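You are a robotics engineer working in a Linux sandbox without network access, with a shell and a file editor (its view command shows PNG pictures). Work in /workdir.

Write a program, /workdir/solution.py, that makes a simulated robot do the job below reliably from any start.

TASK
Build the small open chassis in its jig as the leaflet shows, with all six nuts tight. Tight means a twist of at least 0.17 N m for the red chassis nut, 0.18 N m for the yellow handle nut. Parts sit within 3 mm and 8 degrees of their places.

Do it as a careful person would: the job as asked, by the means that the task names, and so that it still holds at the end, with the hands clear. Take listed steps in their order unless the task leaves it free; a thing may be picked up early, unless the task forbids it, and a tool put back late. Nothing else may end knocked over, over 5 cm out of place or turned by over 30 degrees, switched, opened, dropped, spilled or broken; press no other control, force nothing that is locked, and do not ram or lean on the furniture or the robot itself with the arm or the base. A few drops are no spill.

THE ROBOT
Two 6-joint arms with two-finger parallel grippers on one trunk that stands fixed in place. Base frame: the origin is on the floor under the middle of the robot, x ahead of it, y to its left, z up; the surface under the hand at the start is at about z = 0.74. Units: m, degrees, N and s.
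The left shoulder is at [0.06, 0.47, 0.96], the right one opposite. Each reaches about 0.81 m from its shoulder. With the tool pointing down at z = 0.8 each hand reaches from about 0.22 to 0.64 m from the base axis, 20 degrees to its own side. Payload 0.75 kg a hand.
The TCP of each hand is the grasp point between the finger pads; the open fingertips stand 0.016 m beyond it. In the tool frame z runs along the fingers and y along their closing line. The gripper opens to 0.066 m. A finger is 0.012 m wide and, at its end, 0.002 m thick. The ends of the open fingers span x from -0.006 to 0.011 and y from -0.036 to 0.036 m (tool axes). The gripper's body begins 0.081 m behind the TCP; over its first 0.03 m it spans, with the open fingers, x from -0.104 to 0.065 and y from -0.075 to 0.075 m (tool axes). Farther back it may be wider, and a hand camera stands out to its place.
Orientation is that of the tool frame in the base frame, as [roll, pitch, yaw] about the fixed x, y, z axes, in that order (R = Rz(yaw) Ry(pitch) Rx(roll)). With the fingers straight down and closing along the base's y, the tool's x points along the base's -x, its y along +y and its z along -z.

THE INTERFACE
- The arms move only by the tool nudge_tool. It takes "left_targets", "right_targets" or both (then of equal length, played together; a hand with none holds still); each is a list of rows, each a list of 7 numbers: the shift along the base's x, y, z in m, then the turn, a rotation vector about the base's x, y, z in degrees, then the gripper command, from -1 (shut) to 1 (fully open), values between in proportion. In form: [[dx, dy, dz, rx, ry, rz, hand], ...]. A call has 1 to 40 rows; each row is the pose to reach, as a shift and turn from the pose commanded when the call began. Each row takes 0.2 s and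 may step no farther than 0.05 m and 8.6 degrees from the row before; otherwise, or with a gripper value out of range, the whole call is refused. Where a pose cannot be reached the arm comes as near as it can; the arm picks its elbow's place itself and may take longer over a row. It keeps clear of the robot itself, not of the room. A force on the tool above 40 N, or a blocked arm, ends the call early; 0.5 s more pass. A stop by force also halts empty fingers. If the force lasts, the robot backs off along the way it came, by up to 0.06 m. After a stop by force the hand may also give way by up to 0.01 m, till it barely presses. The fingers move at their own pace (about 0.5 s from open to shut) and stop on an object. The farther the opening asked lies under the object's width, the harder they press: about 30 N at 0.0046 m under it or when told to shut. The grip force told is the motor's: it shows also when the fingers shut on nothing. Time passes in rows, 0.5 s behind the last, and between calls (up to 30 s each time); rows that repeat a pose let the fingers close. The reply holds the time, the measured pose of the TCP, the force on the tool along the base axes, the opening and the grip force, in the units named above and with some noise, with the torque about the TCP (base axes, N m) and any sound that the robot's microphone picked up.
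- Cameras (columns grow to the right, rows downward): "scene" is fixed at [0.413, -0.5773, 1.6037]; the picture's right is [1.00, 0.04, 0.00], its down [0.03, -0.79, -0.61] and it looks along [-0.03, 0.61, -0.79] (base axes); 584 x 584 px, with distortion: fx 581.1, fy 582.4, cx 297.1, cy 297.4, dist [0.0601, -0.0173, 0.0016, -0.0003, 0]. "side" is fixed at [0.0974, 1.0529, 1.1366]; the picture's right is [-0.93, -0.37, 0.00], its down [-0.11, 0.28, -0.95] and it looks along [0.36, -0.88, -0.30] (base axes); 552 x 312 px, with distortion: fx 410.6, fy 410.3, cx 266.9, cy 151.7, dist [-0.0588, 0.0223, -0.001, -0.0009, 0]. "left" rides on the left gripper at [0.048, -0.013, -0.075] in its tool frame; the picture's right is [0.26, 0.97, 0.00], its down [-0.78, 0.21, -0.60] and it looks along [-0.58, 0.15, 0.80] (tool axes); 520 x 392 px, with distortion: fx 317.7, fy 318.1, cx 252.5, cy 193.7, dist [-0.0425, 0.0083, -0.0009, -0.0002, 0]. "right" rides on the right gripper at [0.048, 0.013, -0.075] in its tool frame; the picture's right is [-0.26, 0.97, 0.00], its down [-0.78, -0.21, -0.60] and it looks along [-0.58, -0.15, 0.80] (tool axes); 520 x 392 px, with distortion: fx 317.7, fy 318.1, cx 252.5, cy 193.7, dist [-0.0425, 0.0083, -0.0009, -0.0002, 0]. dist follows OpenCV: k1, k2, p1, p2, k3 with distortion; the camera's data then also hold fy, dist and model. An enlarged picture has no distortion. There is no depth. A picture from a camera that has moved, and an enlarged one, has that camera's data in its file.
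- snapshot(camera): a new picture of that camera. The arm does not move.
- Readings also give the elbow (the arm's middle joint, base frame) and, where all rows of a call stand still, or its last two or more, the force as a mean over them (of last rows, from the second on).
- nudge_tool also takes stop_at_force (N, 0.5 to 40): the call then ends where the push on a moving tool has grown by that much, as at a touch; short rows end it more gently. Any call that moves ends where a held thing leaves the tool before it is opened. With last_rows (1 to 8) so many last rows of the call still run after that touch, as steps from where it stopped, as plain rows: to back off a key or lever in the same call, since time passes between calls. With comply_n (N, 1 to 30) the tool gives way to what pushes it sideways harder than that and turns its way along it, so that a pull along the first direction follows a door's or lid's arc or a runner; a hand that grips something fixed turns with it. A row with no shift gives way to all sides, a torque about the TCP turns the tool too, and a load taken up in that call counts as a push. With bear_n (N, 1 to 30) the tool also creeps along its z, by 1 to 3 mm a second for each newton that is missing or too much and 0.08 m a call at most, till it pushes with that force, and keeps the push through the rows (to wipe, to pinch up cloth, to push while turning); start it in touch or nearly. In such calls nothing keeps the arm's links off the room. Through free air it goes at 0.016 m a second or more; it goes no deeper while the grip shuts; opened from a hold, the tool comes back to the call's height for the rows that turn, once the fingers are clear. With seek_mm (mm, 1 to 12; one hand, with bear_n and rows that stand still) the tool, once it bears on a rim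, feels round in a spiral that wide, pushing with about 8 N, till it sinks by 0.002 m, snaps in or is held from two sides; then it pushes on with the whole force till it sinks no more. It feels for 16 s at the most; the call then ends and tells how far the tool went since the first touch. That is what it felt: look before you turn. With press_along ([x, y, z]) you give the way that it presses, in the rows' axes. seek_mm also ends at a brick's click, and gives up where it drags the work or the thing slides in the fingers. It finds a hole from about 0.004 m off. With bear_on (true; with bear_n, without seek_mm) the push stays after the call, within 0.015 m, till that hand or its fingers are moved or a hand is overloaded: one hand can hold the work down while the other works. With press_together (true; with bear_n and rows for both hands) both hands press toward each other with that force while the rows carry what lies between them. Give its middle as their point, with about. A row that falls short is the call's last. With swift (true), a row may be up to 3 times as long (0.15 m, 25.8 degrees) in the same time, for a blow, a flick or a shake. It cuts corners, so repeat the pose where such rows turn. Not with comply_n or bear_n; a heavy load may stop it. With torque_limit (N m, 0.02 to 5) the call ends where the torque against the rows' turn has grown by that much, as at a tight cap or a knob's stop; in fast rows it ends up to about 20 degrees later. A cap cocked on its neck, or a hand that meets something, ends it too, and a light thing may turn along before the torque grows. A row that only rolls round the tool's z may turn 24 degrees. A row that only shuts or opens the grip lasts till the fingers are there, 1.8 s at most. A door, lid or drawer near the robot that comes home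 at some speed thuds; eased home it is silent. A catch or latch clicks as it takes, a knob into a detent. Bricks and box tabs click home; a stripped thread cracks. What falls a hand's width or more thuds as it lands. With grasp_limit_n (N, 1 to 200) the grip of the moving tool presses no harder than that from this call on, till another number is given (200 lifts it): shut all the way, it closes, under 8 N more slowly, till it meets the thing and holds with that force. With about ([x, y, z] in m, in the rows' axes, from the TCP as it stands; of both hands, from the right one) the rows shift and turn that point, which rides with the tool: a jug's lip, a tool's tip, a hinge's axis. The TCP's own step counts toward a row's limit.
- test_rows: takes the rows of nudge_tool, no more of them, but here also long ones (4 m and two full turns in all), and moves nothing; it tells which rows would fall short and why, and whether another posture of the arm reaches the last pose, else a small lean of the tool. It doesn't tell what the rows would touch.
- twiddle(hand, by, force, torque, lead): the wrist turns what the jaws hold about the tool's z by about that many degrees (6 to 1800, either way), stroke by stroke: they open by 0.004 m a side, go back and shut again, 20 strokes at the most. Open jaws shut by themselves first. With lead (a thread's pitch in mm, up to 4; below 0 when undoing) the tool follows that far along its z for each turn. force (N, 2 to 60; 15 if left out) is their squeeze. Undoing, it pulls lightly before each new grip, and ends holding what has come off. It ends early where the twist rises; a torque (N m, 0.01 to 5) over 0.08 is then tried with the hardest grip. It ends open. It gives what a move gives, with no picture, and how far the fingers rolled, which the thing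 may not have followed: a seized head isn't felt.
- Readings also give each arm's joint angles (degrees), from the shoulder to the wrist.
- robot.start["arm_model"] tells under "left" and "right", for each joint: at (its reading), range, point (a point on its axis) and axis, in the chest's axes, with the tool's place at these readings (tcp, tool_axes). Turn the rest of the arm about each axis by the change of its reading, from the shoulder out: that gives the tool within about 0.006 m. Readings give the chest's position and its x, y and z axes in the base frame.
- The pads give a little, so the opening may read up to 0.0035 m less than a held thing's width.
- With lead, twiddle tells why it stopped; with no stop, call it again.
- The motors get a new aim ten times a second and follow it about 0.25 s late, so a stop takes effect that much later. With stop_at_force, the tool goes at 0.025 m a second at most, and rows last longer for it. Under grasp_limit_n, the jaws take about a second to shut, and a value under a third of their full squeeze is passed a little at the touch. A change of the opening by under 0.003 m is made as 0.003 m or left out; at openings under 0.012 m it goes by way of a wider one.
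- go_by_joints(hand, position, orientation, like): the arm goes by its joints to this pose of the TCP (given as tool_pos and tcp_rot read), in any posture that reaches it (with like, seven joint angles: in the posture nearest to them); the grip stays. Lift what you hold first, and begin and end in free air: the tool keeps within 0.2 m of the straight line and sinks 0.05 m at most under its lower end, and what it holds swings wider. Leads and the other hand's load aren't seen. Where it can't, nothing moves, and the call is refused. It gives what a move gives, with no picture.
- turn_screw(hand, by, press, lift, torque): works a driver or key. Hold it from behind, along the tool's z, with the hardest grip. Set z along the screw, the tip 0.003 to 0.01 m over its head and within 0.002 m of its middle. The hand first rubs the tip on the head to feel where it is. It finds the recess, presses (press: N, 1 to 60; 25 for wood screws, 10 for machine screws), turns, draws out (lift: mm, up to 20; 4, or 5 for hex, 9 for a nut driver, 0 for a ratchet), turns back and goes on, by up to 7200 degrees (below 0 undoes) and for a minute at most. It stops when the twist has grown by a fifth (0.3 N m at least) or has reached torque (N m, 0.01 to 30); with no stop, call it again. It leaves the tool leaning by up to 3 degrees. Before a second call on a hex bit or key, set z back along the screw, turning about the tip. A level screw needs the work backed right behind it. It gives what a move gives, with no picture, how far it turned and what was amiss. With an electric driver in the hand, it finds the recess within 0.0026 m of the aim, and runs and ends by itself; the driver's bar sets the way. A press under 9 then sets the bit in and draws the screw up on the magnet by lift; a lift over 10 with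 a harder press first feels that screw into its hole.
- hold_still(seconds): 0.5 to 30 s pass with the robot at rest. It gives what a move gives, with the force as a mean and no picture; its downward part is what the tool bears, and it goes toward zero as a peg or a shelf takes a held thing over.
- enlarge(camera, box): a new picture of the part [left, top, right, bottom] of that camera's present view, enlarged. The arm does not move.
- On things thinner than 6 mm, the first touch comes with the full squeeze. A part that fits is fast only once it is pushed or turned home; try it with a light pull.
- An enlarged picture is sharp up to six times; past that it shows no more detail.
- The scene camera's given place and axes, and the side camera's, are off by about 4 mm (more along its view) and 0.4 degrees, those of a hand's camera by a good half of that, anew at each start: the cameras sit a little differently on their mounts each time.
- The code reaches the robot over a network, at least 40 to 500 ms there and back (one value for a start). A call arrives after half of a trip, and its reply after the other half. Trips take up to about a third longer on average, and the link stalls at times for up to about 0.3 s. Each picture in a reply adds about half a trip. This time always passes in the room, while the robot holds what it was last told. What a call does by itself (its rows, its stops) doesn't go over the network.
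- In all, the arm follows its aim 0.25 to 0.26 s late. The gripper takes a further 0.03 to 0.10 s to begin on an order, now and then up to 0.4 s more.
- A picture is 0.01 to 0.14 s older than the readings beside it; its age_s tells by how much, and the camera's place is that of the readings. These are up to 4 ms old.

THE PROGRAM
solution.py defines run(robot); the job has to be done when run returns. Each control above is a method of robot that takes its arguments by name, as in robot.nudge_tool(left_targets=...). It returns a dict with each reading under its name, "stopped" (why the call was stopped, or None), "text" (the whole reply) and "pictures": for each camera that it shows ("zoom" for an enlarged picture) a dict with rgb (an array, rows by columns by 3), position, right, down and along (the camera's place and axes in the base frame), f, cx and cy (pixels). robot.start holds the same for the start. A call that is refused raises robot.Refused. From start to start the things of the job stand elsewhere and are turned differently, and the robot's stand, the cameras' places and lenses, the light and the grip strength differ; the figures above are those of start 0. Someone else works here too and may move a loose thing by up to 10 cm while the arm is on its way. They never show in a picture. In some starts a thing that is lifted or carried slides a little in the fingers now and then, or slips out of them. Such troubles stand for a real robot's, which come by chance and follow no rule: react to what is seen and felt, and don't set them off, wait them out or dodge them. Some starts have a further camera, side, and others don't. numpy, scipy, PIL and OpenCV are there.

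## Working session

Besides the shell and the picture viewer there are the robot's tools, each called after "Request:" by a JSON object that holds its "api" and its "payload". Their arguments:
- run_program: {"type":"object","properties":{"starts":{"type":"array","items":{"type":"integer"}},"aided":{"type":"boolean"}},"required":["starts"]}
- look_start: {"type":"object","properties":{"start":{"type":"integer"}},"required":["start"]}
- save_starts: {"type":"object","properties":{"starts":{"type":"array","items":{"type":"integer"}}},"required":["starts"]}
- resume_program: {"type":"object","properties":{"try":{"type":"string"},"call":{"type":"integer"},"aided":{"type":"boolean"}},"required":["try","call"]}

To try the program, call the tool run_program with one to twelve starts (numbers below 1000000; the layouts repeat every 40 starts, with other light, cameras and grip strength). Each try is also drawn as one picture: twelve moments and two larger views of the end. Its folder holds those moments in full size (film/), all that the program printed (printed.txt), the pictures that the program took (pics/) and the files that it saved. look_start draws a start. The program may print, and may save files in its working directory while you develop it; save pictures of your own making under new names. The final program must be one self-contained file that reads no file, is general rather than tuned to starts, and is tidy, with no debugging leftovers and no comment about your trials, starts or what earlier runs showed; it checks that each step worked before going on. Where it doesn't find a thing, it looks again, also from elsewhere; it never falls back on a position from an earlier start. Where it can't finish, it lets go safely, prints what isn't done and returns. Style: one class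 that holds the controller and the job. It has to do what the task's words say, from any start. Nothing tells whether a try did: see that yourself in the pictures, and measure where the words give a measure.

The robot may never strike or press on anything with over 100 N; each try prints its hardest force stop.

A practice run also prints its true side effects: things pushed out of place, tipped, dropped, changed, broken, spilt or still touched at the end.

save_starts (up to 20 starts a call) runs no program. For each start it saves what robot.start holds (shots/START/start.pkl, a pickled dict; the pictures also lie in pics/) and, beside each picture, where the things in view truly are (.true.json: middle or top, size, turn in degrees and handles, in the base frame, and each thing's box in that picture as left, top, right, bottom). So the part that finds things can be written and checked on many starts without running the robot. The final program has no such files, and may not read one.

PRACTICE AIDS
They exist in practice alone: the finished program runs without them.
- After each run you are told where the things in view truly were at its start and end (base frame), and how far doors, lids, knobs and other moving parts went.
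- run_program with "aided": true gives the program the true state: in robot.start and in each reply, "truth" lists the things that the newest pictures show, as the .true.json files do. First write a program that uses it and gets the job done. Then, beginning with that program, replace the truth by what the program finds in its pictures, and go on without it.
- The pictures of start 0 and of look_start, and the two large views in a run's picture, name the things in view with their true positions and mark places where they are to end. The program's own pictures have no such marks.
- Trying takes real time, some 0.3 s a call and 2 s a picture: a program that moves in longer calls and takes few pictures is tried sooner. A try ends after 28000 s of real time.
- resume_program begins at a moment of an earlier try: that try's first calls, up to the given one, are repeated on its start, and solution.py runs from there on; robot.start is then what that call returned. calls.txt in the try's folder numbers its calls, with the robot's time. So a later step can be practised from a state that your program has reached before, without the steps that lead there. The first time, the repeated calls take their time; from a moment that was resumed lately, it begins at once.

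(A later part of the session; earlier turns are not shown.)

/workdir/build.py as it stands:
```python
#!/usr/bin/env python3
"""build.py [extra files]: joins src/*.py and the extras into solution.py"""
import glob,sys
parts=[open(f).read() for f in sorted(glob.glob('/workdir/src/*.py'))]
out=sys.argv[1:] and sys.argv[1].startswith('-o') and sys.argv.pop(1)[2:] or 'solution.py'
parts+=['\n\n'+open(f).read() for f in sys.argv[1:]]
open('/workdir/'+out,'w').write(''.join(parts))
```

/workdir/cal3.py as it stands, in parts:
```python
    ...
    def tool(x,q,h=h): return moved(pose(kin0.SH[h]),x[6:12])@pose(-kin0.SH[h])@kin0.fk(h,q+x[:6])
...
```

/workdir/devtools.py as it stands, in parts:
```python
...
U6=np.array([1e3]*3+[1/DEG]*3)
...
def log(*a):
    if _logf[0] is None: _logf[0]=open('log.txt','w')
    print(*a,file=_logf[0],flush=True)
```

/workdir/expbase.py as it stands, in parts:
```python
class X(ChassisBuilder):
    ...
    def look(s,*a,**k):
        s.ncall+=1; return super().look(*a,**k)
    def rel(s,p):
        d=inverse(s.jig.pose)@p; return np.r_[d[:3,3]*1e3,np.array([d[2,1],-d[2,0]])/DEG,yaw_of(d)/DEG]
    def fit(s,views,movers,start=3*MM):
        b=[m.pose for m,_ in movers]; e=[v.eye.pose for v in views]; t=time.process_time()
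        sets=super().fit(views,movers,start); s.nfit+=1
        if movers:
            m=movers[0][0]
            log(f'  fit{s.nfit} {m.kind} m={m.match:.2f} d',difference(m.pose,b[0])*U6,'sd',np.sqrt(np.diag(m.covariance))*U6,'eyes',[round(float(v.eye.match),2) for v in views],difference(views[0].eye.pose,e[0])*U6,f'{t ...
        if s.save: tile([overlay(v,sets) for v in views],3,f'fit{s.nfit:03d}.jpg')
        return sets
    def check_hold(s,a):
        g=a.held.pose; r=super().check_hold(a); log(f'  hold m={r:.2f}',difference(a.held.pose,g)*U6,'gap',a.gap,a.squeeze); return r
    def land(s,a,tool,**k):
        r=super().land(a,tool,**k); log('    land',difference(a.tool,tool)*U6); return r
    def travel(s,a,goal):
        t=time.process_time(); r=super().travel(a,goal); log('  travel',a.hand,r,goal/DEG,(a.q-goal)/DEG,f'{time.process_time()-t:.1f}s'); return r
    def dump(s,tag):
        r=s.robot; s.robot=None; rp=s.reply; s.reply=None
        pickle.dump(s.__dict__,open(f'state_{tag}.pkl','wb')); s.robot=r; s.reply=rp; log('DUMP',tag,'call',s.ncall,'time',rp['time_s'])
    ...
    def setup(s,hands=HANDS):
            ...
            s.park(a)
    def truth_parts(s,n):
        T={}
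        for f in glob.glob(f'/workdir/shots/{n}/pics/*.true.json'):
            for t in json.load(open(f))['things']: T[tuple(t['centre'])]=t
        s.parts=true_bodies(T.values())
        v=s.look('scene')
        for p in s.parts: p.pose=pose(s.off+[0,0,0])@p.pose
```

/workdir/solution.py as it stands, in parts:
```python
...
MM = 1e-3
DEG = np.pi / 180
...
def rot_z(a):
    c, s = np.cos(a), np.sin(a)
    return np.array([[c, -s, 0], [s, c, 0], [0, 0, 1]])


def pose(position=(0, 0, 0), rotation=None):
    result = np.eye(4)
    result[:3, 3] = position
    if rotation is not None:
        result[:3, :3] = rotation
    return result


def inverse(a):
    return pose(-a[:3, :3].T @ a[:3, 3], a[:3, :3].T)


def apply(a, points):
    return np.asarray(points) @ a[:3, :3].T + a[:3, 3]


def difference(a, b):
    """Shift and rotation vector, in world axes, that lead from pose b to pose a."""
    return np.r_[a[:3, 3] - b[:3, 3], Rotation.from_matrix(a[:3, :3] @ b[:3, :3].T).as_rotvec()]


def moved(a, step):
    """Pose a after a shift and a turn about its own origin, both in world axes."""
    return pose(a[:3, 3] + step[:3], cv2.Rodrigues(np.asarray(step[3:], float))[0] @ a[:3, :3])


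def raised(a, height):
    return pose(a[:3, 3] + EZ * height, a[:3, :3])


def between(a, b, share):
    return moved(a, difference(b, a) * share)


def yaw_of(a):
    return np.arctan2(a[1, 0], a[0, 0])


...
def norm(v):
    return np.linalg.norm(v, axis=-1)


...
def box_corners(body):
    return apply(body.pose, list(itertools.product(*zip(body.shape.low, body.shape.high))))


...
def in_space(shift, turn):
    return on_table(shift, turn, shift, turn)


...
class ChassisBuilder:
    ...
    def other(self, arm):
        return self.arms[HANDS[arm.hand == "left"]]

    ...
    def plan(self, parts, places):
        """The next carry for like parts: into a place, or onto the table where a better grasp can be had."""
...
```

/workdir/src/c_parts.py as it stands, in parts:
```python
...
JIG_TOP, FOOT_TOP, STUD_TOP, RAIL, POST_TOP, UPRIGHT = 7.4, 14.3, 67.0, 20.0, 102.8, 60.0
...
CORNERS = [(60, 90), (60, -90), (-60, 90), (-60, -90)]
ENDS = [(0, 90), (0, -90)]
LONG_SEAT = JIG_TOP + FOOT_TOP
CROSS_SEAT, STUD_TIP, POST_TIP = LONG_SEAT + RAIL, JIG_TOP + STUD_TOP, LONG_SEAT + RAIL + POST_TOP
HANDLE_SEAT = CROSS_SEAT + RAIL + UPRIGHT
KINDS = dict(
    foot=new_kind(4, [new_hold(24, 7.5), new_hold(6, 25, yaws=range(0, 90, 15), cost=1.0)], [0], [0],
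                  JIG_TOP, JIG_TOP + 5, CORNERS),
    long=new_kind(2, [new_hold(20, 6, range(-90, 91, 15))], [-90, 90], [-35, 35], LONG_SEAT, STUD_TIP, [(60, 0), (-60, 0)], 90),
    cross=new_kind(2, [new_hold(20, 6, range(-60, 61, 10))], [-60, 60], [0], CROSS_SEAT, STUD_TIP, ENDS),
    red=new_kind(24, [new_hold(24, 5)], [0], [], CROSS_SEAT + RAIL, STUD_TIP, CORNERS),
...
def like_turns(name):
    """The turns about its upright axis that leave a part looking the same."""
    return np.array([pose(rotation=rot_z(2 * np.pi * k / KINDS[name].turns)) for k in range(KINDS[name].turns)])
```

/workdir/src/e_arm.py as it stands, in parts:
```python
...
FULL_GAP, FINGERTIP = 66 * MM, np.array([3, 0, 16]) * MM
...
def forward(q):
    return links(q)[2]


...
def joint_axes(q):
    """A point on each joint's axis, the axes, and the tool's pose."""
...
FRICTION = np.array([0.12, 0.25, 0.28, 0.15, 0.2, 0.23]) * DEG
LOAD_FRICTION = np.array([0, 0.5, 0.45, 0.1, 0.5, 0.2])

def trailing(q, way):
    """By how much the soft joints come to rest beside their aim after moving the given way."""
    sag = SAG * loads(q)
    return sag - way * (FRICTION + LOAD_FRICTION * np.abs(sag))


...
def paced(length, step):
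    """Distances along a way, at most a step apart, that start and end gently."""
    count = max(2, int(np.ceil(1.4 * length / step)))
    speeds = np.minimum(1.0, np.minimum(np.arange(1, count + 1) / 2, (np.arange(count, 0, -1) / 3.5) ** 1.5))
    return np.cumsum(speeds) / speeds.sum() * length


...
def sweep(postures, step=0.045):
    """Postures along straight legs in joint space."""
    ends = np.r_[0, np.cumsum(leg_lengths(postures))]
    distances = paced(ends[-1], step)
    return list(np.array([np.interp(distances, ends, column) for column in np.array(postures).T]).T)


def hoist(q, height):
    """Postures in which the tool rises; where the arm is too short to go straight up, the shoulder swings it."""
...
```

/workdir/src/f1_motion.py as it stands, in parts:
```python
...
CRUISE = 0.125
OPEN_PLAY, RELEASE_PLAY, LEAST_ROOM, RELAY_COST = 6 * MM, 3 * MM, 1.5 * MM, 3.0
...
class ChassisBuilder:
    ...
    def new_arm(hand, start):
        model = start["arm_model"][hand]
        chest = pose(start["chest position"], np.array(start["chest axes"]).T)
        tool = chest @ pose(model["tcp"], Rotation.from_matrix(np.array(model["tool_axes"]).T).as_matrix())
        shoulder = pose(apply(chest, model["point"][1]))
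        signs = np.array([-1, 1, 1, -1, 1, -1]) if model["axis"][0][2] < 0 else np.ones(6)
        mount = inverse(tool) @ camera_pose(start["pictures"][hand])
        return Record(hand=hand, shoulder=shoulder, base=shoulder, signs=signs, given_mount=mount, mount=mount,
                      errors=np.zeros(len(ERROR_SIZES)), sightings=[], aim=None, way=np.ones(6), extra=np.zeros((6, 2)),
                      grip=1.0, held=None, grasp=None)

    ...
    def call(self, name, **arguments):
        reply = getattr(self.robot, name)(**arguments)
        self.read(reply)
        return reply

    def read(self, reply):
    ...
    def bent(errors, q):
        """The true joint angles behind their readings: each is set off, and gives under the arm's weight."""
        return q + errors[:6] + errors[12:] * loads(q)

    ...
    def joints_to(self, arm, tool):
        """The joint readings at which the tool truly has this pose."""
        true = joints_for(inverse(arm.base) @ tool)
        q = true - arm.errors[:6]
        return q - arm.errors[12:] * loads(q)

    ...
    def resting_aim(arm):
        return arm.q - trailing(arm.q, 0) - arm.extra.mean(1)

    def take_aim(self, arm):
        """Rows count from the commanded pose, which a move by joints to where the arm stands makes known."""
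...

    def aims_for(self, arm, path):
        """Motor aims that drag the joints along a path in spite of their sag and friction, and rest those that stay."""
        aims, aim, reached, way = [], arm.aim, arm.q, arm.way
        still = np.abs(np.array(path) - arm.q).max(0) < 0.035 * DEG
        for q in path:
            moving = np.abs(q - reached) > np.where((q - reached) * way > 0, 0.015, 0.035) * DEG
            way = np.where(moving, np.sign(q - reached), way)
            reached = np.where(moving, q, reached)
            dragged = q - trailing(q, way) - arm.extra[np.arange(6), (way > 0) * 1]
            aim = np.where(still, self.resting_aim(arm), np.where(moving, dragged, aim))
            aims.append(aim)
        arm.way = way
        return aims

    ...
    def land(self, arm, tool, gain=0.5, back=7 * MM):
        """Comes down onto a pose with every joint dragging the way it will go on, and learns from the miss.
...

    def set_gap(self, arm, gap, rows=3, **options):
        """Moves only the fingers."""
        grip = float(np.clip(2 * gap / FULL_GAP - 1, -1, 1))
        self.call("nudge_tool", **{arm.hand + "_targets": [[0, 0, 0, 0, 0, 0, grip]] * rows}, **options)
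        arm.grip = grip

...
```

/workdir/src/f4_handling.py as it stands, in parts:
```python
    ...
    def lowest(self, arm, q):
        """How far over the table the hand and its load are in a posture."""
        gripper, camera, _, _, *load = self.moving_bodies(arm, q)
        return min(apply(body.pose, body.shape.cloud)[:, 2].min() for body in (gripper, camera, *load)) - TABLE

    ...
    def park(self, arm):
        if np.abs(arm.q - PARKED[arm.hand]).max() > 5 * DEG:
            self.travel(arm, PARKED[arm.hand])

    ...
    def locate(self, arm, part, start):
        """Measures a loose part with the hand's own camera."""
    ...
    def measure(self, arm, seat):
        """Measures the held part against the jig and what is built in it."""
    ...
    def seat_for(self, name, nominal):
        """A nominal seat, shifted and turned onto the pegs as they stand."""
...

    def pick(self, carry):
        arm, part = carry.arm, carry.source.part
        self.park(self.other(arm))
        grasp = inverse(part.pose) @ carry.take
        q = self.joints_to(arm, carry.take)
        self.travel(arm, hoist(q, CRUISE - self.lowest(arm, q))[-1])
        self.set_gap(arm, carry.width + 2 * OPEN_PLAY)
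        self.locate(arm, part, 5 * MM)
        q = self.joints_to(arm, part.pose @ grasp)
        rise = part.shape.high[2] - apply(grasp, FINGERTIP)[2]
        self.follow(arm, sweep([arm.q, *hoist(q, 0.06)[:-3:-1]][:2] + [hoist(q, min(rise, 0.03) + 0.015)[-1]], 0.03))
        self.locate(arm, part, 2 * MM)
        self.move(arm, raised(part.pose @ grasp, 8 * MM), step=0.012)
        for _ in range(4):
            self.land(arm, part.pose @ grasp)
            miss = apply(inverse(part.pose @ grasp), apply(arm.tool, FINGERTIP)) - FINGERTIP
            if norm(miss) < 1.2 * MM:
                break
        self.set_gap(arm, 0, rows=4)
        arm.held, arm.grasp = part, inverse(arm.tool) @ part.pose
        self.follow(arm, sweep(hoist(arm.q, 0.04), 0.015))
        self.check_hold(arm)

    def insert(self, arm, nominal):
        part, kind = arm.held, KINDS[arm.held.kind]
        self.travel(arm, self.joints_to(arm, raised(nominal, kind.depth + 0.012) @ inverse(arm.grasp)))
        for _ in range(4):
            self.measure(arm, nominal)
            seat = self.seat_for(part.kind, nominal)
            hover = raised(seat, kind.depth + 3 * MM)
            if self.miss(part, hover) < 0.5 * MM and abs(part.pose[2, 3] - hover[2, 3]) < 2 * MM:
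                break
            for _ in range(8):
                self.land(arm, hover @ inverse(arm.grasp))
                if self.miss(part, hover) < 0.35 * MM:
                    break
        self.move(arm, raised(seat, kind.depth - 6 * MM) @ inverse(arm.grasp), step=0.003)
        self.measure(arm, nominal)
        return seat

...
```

View /tmp/a.png

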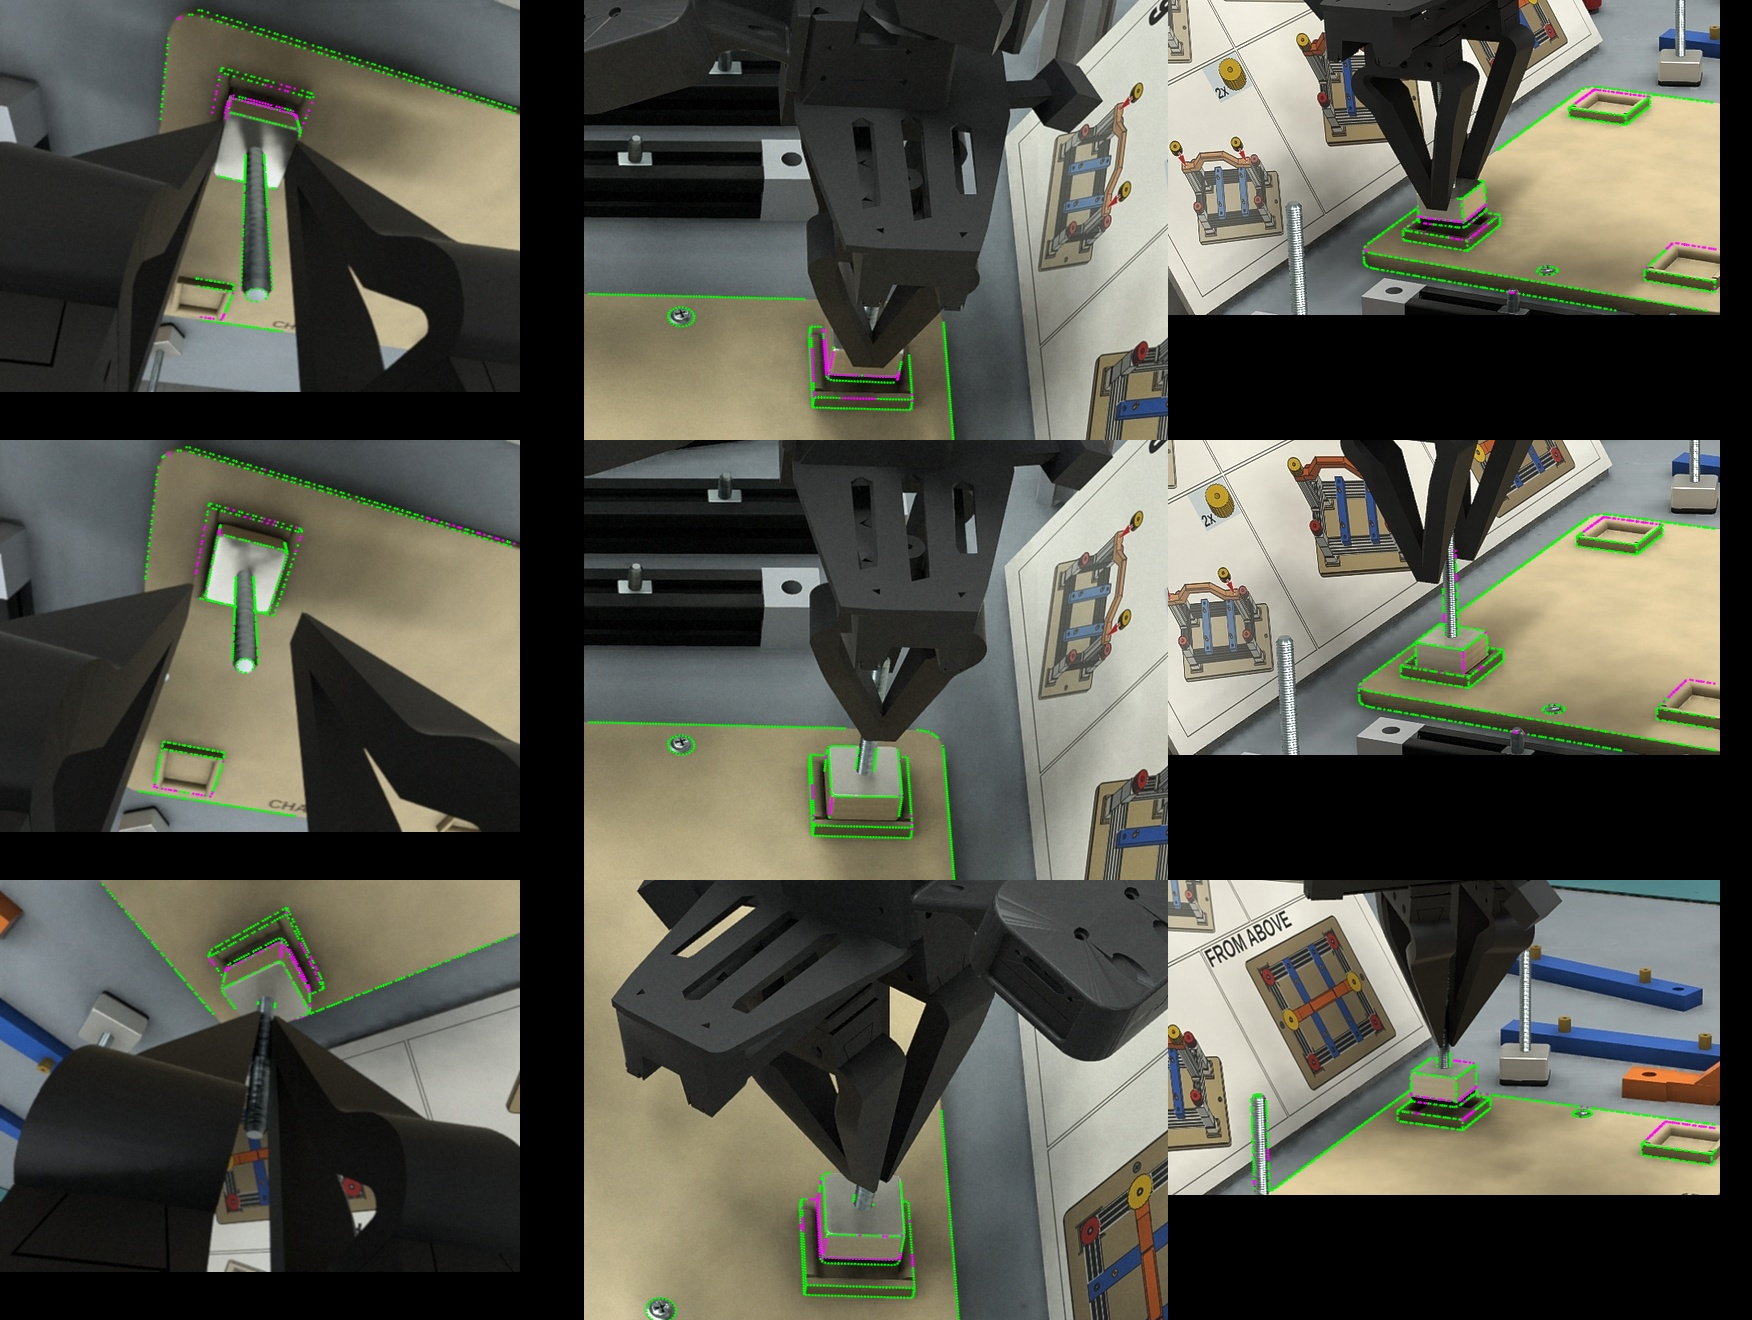

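```bash
cd /workdir && python3 - <<'EOF'
def sub(path, old, new, count=1):
    s=open(path).read(); assert old in s, (path, old); open(path,'w').write(s.replace(old,new,count))
s=open('src/f1_motion.py').read()
i=s.index('    def aims_for('); j=s.index('    def set_gap(')
s=s[:i]+'''    def aims_for(self, arm, path, still):
        """Motor aims that drag the joints along a path in spite of their sag and friction, and rest the still ones."""
        aims, aim, reached, way = [], arm.aim, arm.q, arm.way
        for q in path:
            moving = (np.abs(q - reached) > np.where((q - reached) * way > 0, 0.005, 0.02) * DEG) & ~still
            way = np.where(moving, np.sign(q - reached), way)
            reached = np.where(moving, q, reached)
            dragged = q - trailing(q, way) - arm.extra[np.arange(6), (way > 0) * 1]
            aim = np.where(still, self.resting_aim(arm), np.where(moving, dragged, aim))
            aims.append(aim)
        arm.way = way
        return aims

    def follow(self, arm, path, slack=1.0, learn=0.0, **options):
        """Plays a path of joint readings, a row each, and tells whether it ran to its end.
        A joint whose way is within the slack stays at rest, which is more exact than moving it."""
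        if not arm.sure:
            self.take_aim(arm)
        still = np.abs(np.array(path) - arm.q).max(0) <= slack * SLACK
        aims, before = [], arm.aim
        for aim in self.aims_for(arm, path, still):
            size = difference(forward(aim), forward(before))
            count = int(max(norm(size[:3]) / 0.045, norm(size[3:]) / (7.8 * DEG)) / (3 if options.get("swift") else 1)) + 1
            aims += [before + (aim - before) * k / count for k in range(1, count + 1)]
            before = aim
        for first in range(0, len(aims), 40):
            shifts = [difference(forward(aim), forward(arm.aim)) for aim in aims[first:first + 40]]
            rows = [[*shift[:3].tolist(), *(shift[3:] / DEG).tolist(), arm.grip] for shift in shifts]
            reply = self.call("nudge_tool", **{arm.hand + "_targets": rows}, **options)
            arm.aim = aims[first + len(rows) - 1]
            if reply["stopped"]:
                arm.sure = False
                return False
        arm.extra[np.arange(6), (arm.way > 0) * 1] += learn * np.clip(arm.q - path[-1], -DEG, DEG) * ~still
        return True

    def line(self, arm, tools, step, start=None):
        """Joint readings along straight legs through tool poses, in steps that ease off at the end."""
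        tools = [arm.tool if start is None else start, *tools]
        lengths = [max(norm(d[:3]), 0.3 * norm(d[3:]), 1e-6) for d in map(difference, tools[1:], tools)]
        ends, path = np.r_[0, np.cumsum(lengths)], []
        for distance in paced(ends[-1], step):
            leg = min(np.searchsorted(ends, distance), len(lengths)) - 1
            path.append(self.joints_to(arm, between(tools[leg], tools[leg + 1], (distance - ends[leg]) / lengths[leg])))
        return path

    def move(self, arm, *tools, step=0.02, **options):
        return self.follow(arm, self.line(arm, tools, step), **options)

    def slopes(self, arm, point):
        """How each joint shifts and turns a point that rides with the tool."""
        points, axes, _ = joint_axes(self.bent(arm.errors, arm.q))
        points, axes = apply(arm.base, points), axes @ arm.base[:3, :3].T
        return np.hstack([np.cross(axes, point - points), axes]).T

    def settle(self, arm, frame, goal, lever, tolerance, hover=5 * MM):
        """Steers as few joints as it can till a dip of the shoulder alone would bring a frame of the tool to its goal.
        Every move misses by about half a millimetre, so it tries till one is good. Returns the miss that is left."""
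        weights = np.array([1, 1, 1, 0.025, 0.025, 0.02 + lever])
        for _ in range(20):
            now = arm.tool @ frame
            slopes, miss = self.slopes(arm, now[:3, 3]) * weights[:, None], difference(goal, now) * weights
            options = []
            for chosen in itertools.product((0, 1), repeat=5):
                change = np.linalg.lstsq(slopes * np.insert(chosen, 1, 1), miss, rcond=None)[0] * np.insert(chosen, 1, 1)
                left = norm(slopes @ change - miss)
                options.append((left ** 2 + np.dot(chosen, [1, 2, 1, 1, 1]) * tolerance ** 2, left, change))
            _, left, change = min(options, key=lambda option: option[0])
            change[1] += hover / slopes[2, 1]
            change[1] *= abs(change[1] * slopes[2, 1]) > 0.35 * hover
            if not change.any():
                return left
            self.follow(arm, [arm.q + change] * 2, slack=0, learn=0.15)
        return np.inf

    def dip(self, arm, frame, height, **options):
        """Lowers a frame of the tool to a height with the shoulder alone."""
        now = (arm.tool @ frame)[:3, 3]
        change = np.eye(6)[1] * (height - now[2]) / self.slopes(arm, now)[2, 1]
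        return self.follow(arm, [arm.q + change * share for share in (0.25, 0.5, 0.7, 0.85, 1, 1)], **options)

'''+s[j:]
s=s.replace("aim=None, way","aim=None, sure=False, way")
open('src/f1_motion.py','w').write(s)
sub('src/e_arm.py','LOAD_FRICTION =','SLACK = np.array([0.05, 0.03, 0.05, 0.12, 0.08, 0.15]) * DEG\nLOAD_FRICTION =')
p='src/f4_handling.py'
s=open(p).read()
i=s.index('    def pick(')
s=s[:i]+'''    def pick(self, carry):
        arm, part = carry.arm, carry.source.part
        self.park(self.other(arm))
        grasp = inverse(part.pose) @ carry.take
        q = self.joints_to(arm, carry.take)
        assert self.travel(arm, hoist(q, CRUISE - self.lowest(arm, q))[-1])
        self.set_gap(arm, carry.width + 2 * OPEN_PLAY)
        self.locate(arm, part, 5 * MM)
        self.follow(arm, sweep([arm.q, hoist(self.joints_to(arm, part.pose @ grasp), 0.045)[-1]], 0.03))
        self.locate(arm, part, 2 * MM)
        tips = pose(FINGERTIP)
        goal = part.pose @ grasp @ tips
        self.move(arm, raised(part.pose @ grasp, 5 * MM), step=0.012)
        self.settle(arm, tips, goal, 0.02, 1.0 * MM)
        self.dip(arm, tips, goal[2, 3])
        self.set_gap(arm, 0, rows=4)
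        arm.held, arm.grasp = part, inverse(arm.tool) @ part.pose
        self.follow(arm, sweep(hoist(arm.q, 0.04), 0.015))
        self.check_hold(arm)

    def insert(self, arm, nominal, offset=np.zeros(6)):
        part, kind = arm.held, KINDS[arm.held.kind]
        assert self.travel(arm, self.joints_to(arm, raised(nominal, kind.depth + 0.012) @ inverse(arm.grasp)))
        for _ in range(2):
            self.measure(arm, nominal)
            seat = self.seat_for(part.kind, nominal)
            self.settle(arm, arm.grasp, moved(raised(seat, kind.depth), offset), kind.holes[-1, 0], 0.35 * MM)
        self.dip(arm, arm.grasp, seat[2, 3] + kind.depth - 3 * MM)
        self.measure(arm, nominal)
        return seat

    def release(self, arm, width):
        part = arm.held
        self.set_gap(arm, width + 2 * RELEASE_PLAY)
        arm.held = None
        self.follow(arm, sweep(hoist(arm.q, 0.04), 0.015))
        return part

'''
open(p,'w').write(s)
sub('expbase.py','''    def land(s,a,tool,**k):
        r=super().land(a,tool,**k); log('    land',difference(a.tool,tool)*U6); return r
''','''    def settle(s,a,f,g,*x,**k):
        n=s.ncall; r=super().settle(a,f,g,*x,**k); log('    settle',s.ncall-n,round(r*1e3,2),difference(a.tool@f,g)*U6); return r
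''')
sub('expbase.py','''    def truth_parts(s,n):''','''    def carry(s,name,k,finish=True):
        place=KINDS[name].places[k]
        while True:
            c=s.plan([p for p in s.parts if p.kind==name and p.place is None],[place])
            log('CARRY',name,k,c.arm.hand,round(c.cost,1),c.width,apply(c.grasp,FINGERTIP)*1e3,np.arccos(-c.grasp[2,2])/DEG,'relay' if c.target.place is None else '')
            s.pick(c); a=c.arm
            nominal=min(c.target.where@like_turns(name),key=lambda p:norm(difference(p,c.leave@inverse(a.grasp))[3:]))
            if c.target.place is None:
                assert s.travel(a,s.joints_to(a,raised(nominal,.012)@inverse(a.grasp)))
                s.move(a,raised(nominal,-2*MM)@inverse(a.grasp),step=0.004); p=s.release(a,c.width); p.pose=nominal; s.locate(a,p,3*MM); continue
            if not finish: return c,nominal
            seat=s.insert(a,nominal); log('  seat',s.rel(seat),'part',s.rel(a.held.pose),a.force)
            s.finish(c,seat); s.dump(f'{name}{k}'); return
    def finish(s,c,seat):
        a=c.arm
        s.move(a,raised(seat,-1.5*MM)@inverse(a.grasp),step=0.006); s.measure(a,seat); log('  down',s.rel(a.held.pose),a.force)
        p=s.release(a,c.width); p.place=c.target.place
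        p.pose=pose([*p.pose[:2,3],seat[2,3]],rot_z(yaw_of(p.pose)))
        views=[s.look(cam,box_corners(p),0.03) for cam in (a.hand,*s.eyes)]
        s.fit(views,[(p,in_space(1.5*MM,2*DEG))],2*MM); log('  RESULT',s.rel(p.pose))
        p.pose=pose([*p.pose[:2,3],seat[2,3]],rot_z(yaw_of(p.pose)))
    def truth_parts(s,n):''')
sub('src/c_parts.py','LONG_SEAT = JIG_TOP + FOOT_TOP\nCROSS_SEAT, STUD_TIP, POST_TIP = LONG_SEAT + RAIL, JIG_TOP + STUD_TOP,','FOOT_SEAT = 8.25\nLONG_SEAT = FOOT_SEAT + FOOT_TOP\nCROSS_SEAT, STUD_TIP, POST_TIP = LONG_SEAT + RAIL, FOOT_SEAT + STUD_TOP,')
sub('src/c_parts.py','JIG_TOP, JIG_TOP + 5, CORNERS','FOOT_SEAT, JIG_TOP + 4, CORNERS')
EOF
cat > exp5.py <<'EOF'
def run(robot):
    s=X(robot); s.setup(); s.off=np.zeros(3); s.truth_parts(0); s.dump('setup')
    for name in ('foot','long','cross'):
        for k in range(len(KINDS[name].places)): s.carry(name,k)
EOF
python3 build.py devtools.py expbase.py exp5.py && python3 -c "
import ast;ast.parse(open('/workdir/solution.py').read())"
```

```text
(no output)
```

Request:
{"api": "run_program", "payload": {"starts": [0]}}

```text
start 0: the program crashed; ended at 559 s after 350 calls; force stops 0; side effects: none; picture: runs/014_start0/film.png
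truly, at the start (base frame, m): chassis foot middle [0.298, 0.329, 0.773], turned -86.0 degrees; chassis foot middle [0.303, 0.027, 0.773], turned 134.0 degrees; chassis foot middle [0.352, 0.258, 0.773], turned -58.0 degrees; chassis foot middle [0.533, -0.024, 0.773], turned -162.0 degrees; long black rail middle [0.429, 0.329, 0.755], turned 1.0 degrees; black cross rail middle [0.496, 0.438, 0.791], turned 13.0 degrees; silver upright middle [0.319, 0.455, 0.77], turned -45.0 degrees; blue board carrier middle [0.495, -0.078, 0.748], turned 0.0 degrees; long black rail middle [0.461, 0.377, 0.755], turned 2.0 degrees; black cross rail middle [0.55, 0.542, 0.791], turned -21.0 degrees; silver upright middle [0.625, 0.405, 0.77], turned 64.0 degrees; blue board carrier middle [0.561, -0.189, 0.748], turned -16.0 degrees; orange carrying handle middle [0.379, -0.033, 0.758], turned 5.0 degrees; red chassis nut middle [0.315, -0.109, 0.747], turned -87.0 degrees; red chassis nut middle [0.641, -0.127, 0.747], turned 156.0 degrees; red chassis nut middle [0.386, -0.107, 0.747], turned 89.0 degrees
truly, at the end (base frame, m): chassis foot middle [0.42, 0.24, 0.781], turned -90.0 degrees; chassis foot middle [0.54, 0.24, 0.781], turned -179.0 degrees; chassis foot middle [0.54, 0.06, 0.781], turned -90.0 degrees; chassis foot middle [0.42, 0.06, 0.781], turned -90.0 degrees; long black rail middle [0.42, 0.149, 0.778], turned -90.0 degrees; black cross rail middle [0.48, 0.239, 0.834], turned 0.0 degrees; silver upright middle [0.319, 0.455, 0.77], turned -45.0 degrees; blue board carrier middle [0.495, -0.078, 0.748], turned 0.0 degrees; long black rail middle [0.541, 0.149, 0.778], turned -90.0 degrees; black cross rail middle [0.489, 0.498, 0.75], turned -20.0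 degrees; silver upright middle [0.625, 0.405, 0.77], turned 64.0 degrees; blue board carrier middle [0.561, -0.189, 0.748], turned -16.0 degrees; orange carrying handle middle [0.379, -0.033, 0.758], turned 5.0 degrees; red chassis nut middle [0.315, -0.109, 0.747], turned -87.0 degrees; red chassis nut middle [0.641, -0.127, 0.747], turned 156.0 degrees; red chassis nut middle [0.386, -0.107, 0.747], turned 89.0 degrees
Traceback (most recent call last):
  File "solution.py", line 1476, in run
    for k in range(len(KINDS[name].places)): s.carry(name,k)
                                             ~~~~~~~^^^^^^^^
  File "solution.py", line 1454, in carry
    seat=s.insert(a,nominal); log('  seat',s.rel(seat),'part',s.rel(a.held.pose),a.force)
  File "solution.py", line 1341, in insert
    assert self.travel(arm, self.joints_to(arm, raised(nominal, kind.depth + 0.012) @ inverse(arm.grasp)))
           ~~~~~~~~~~~^^^^^^^^^^^^^^^^^^^^^^^^^^^^^^^^^^^^^^^^^^^^^^^^^^^^^^^^^^^^^^^^^^^^^^^^^^^^^^^^^^^^
AssertionError
```

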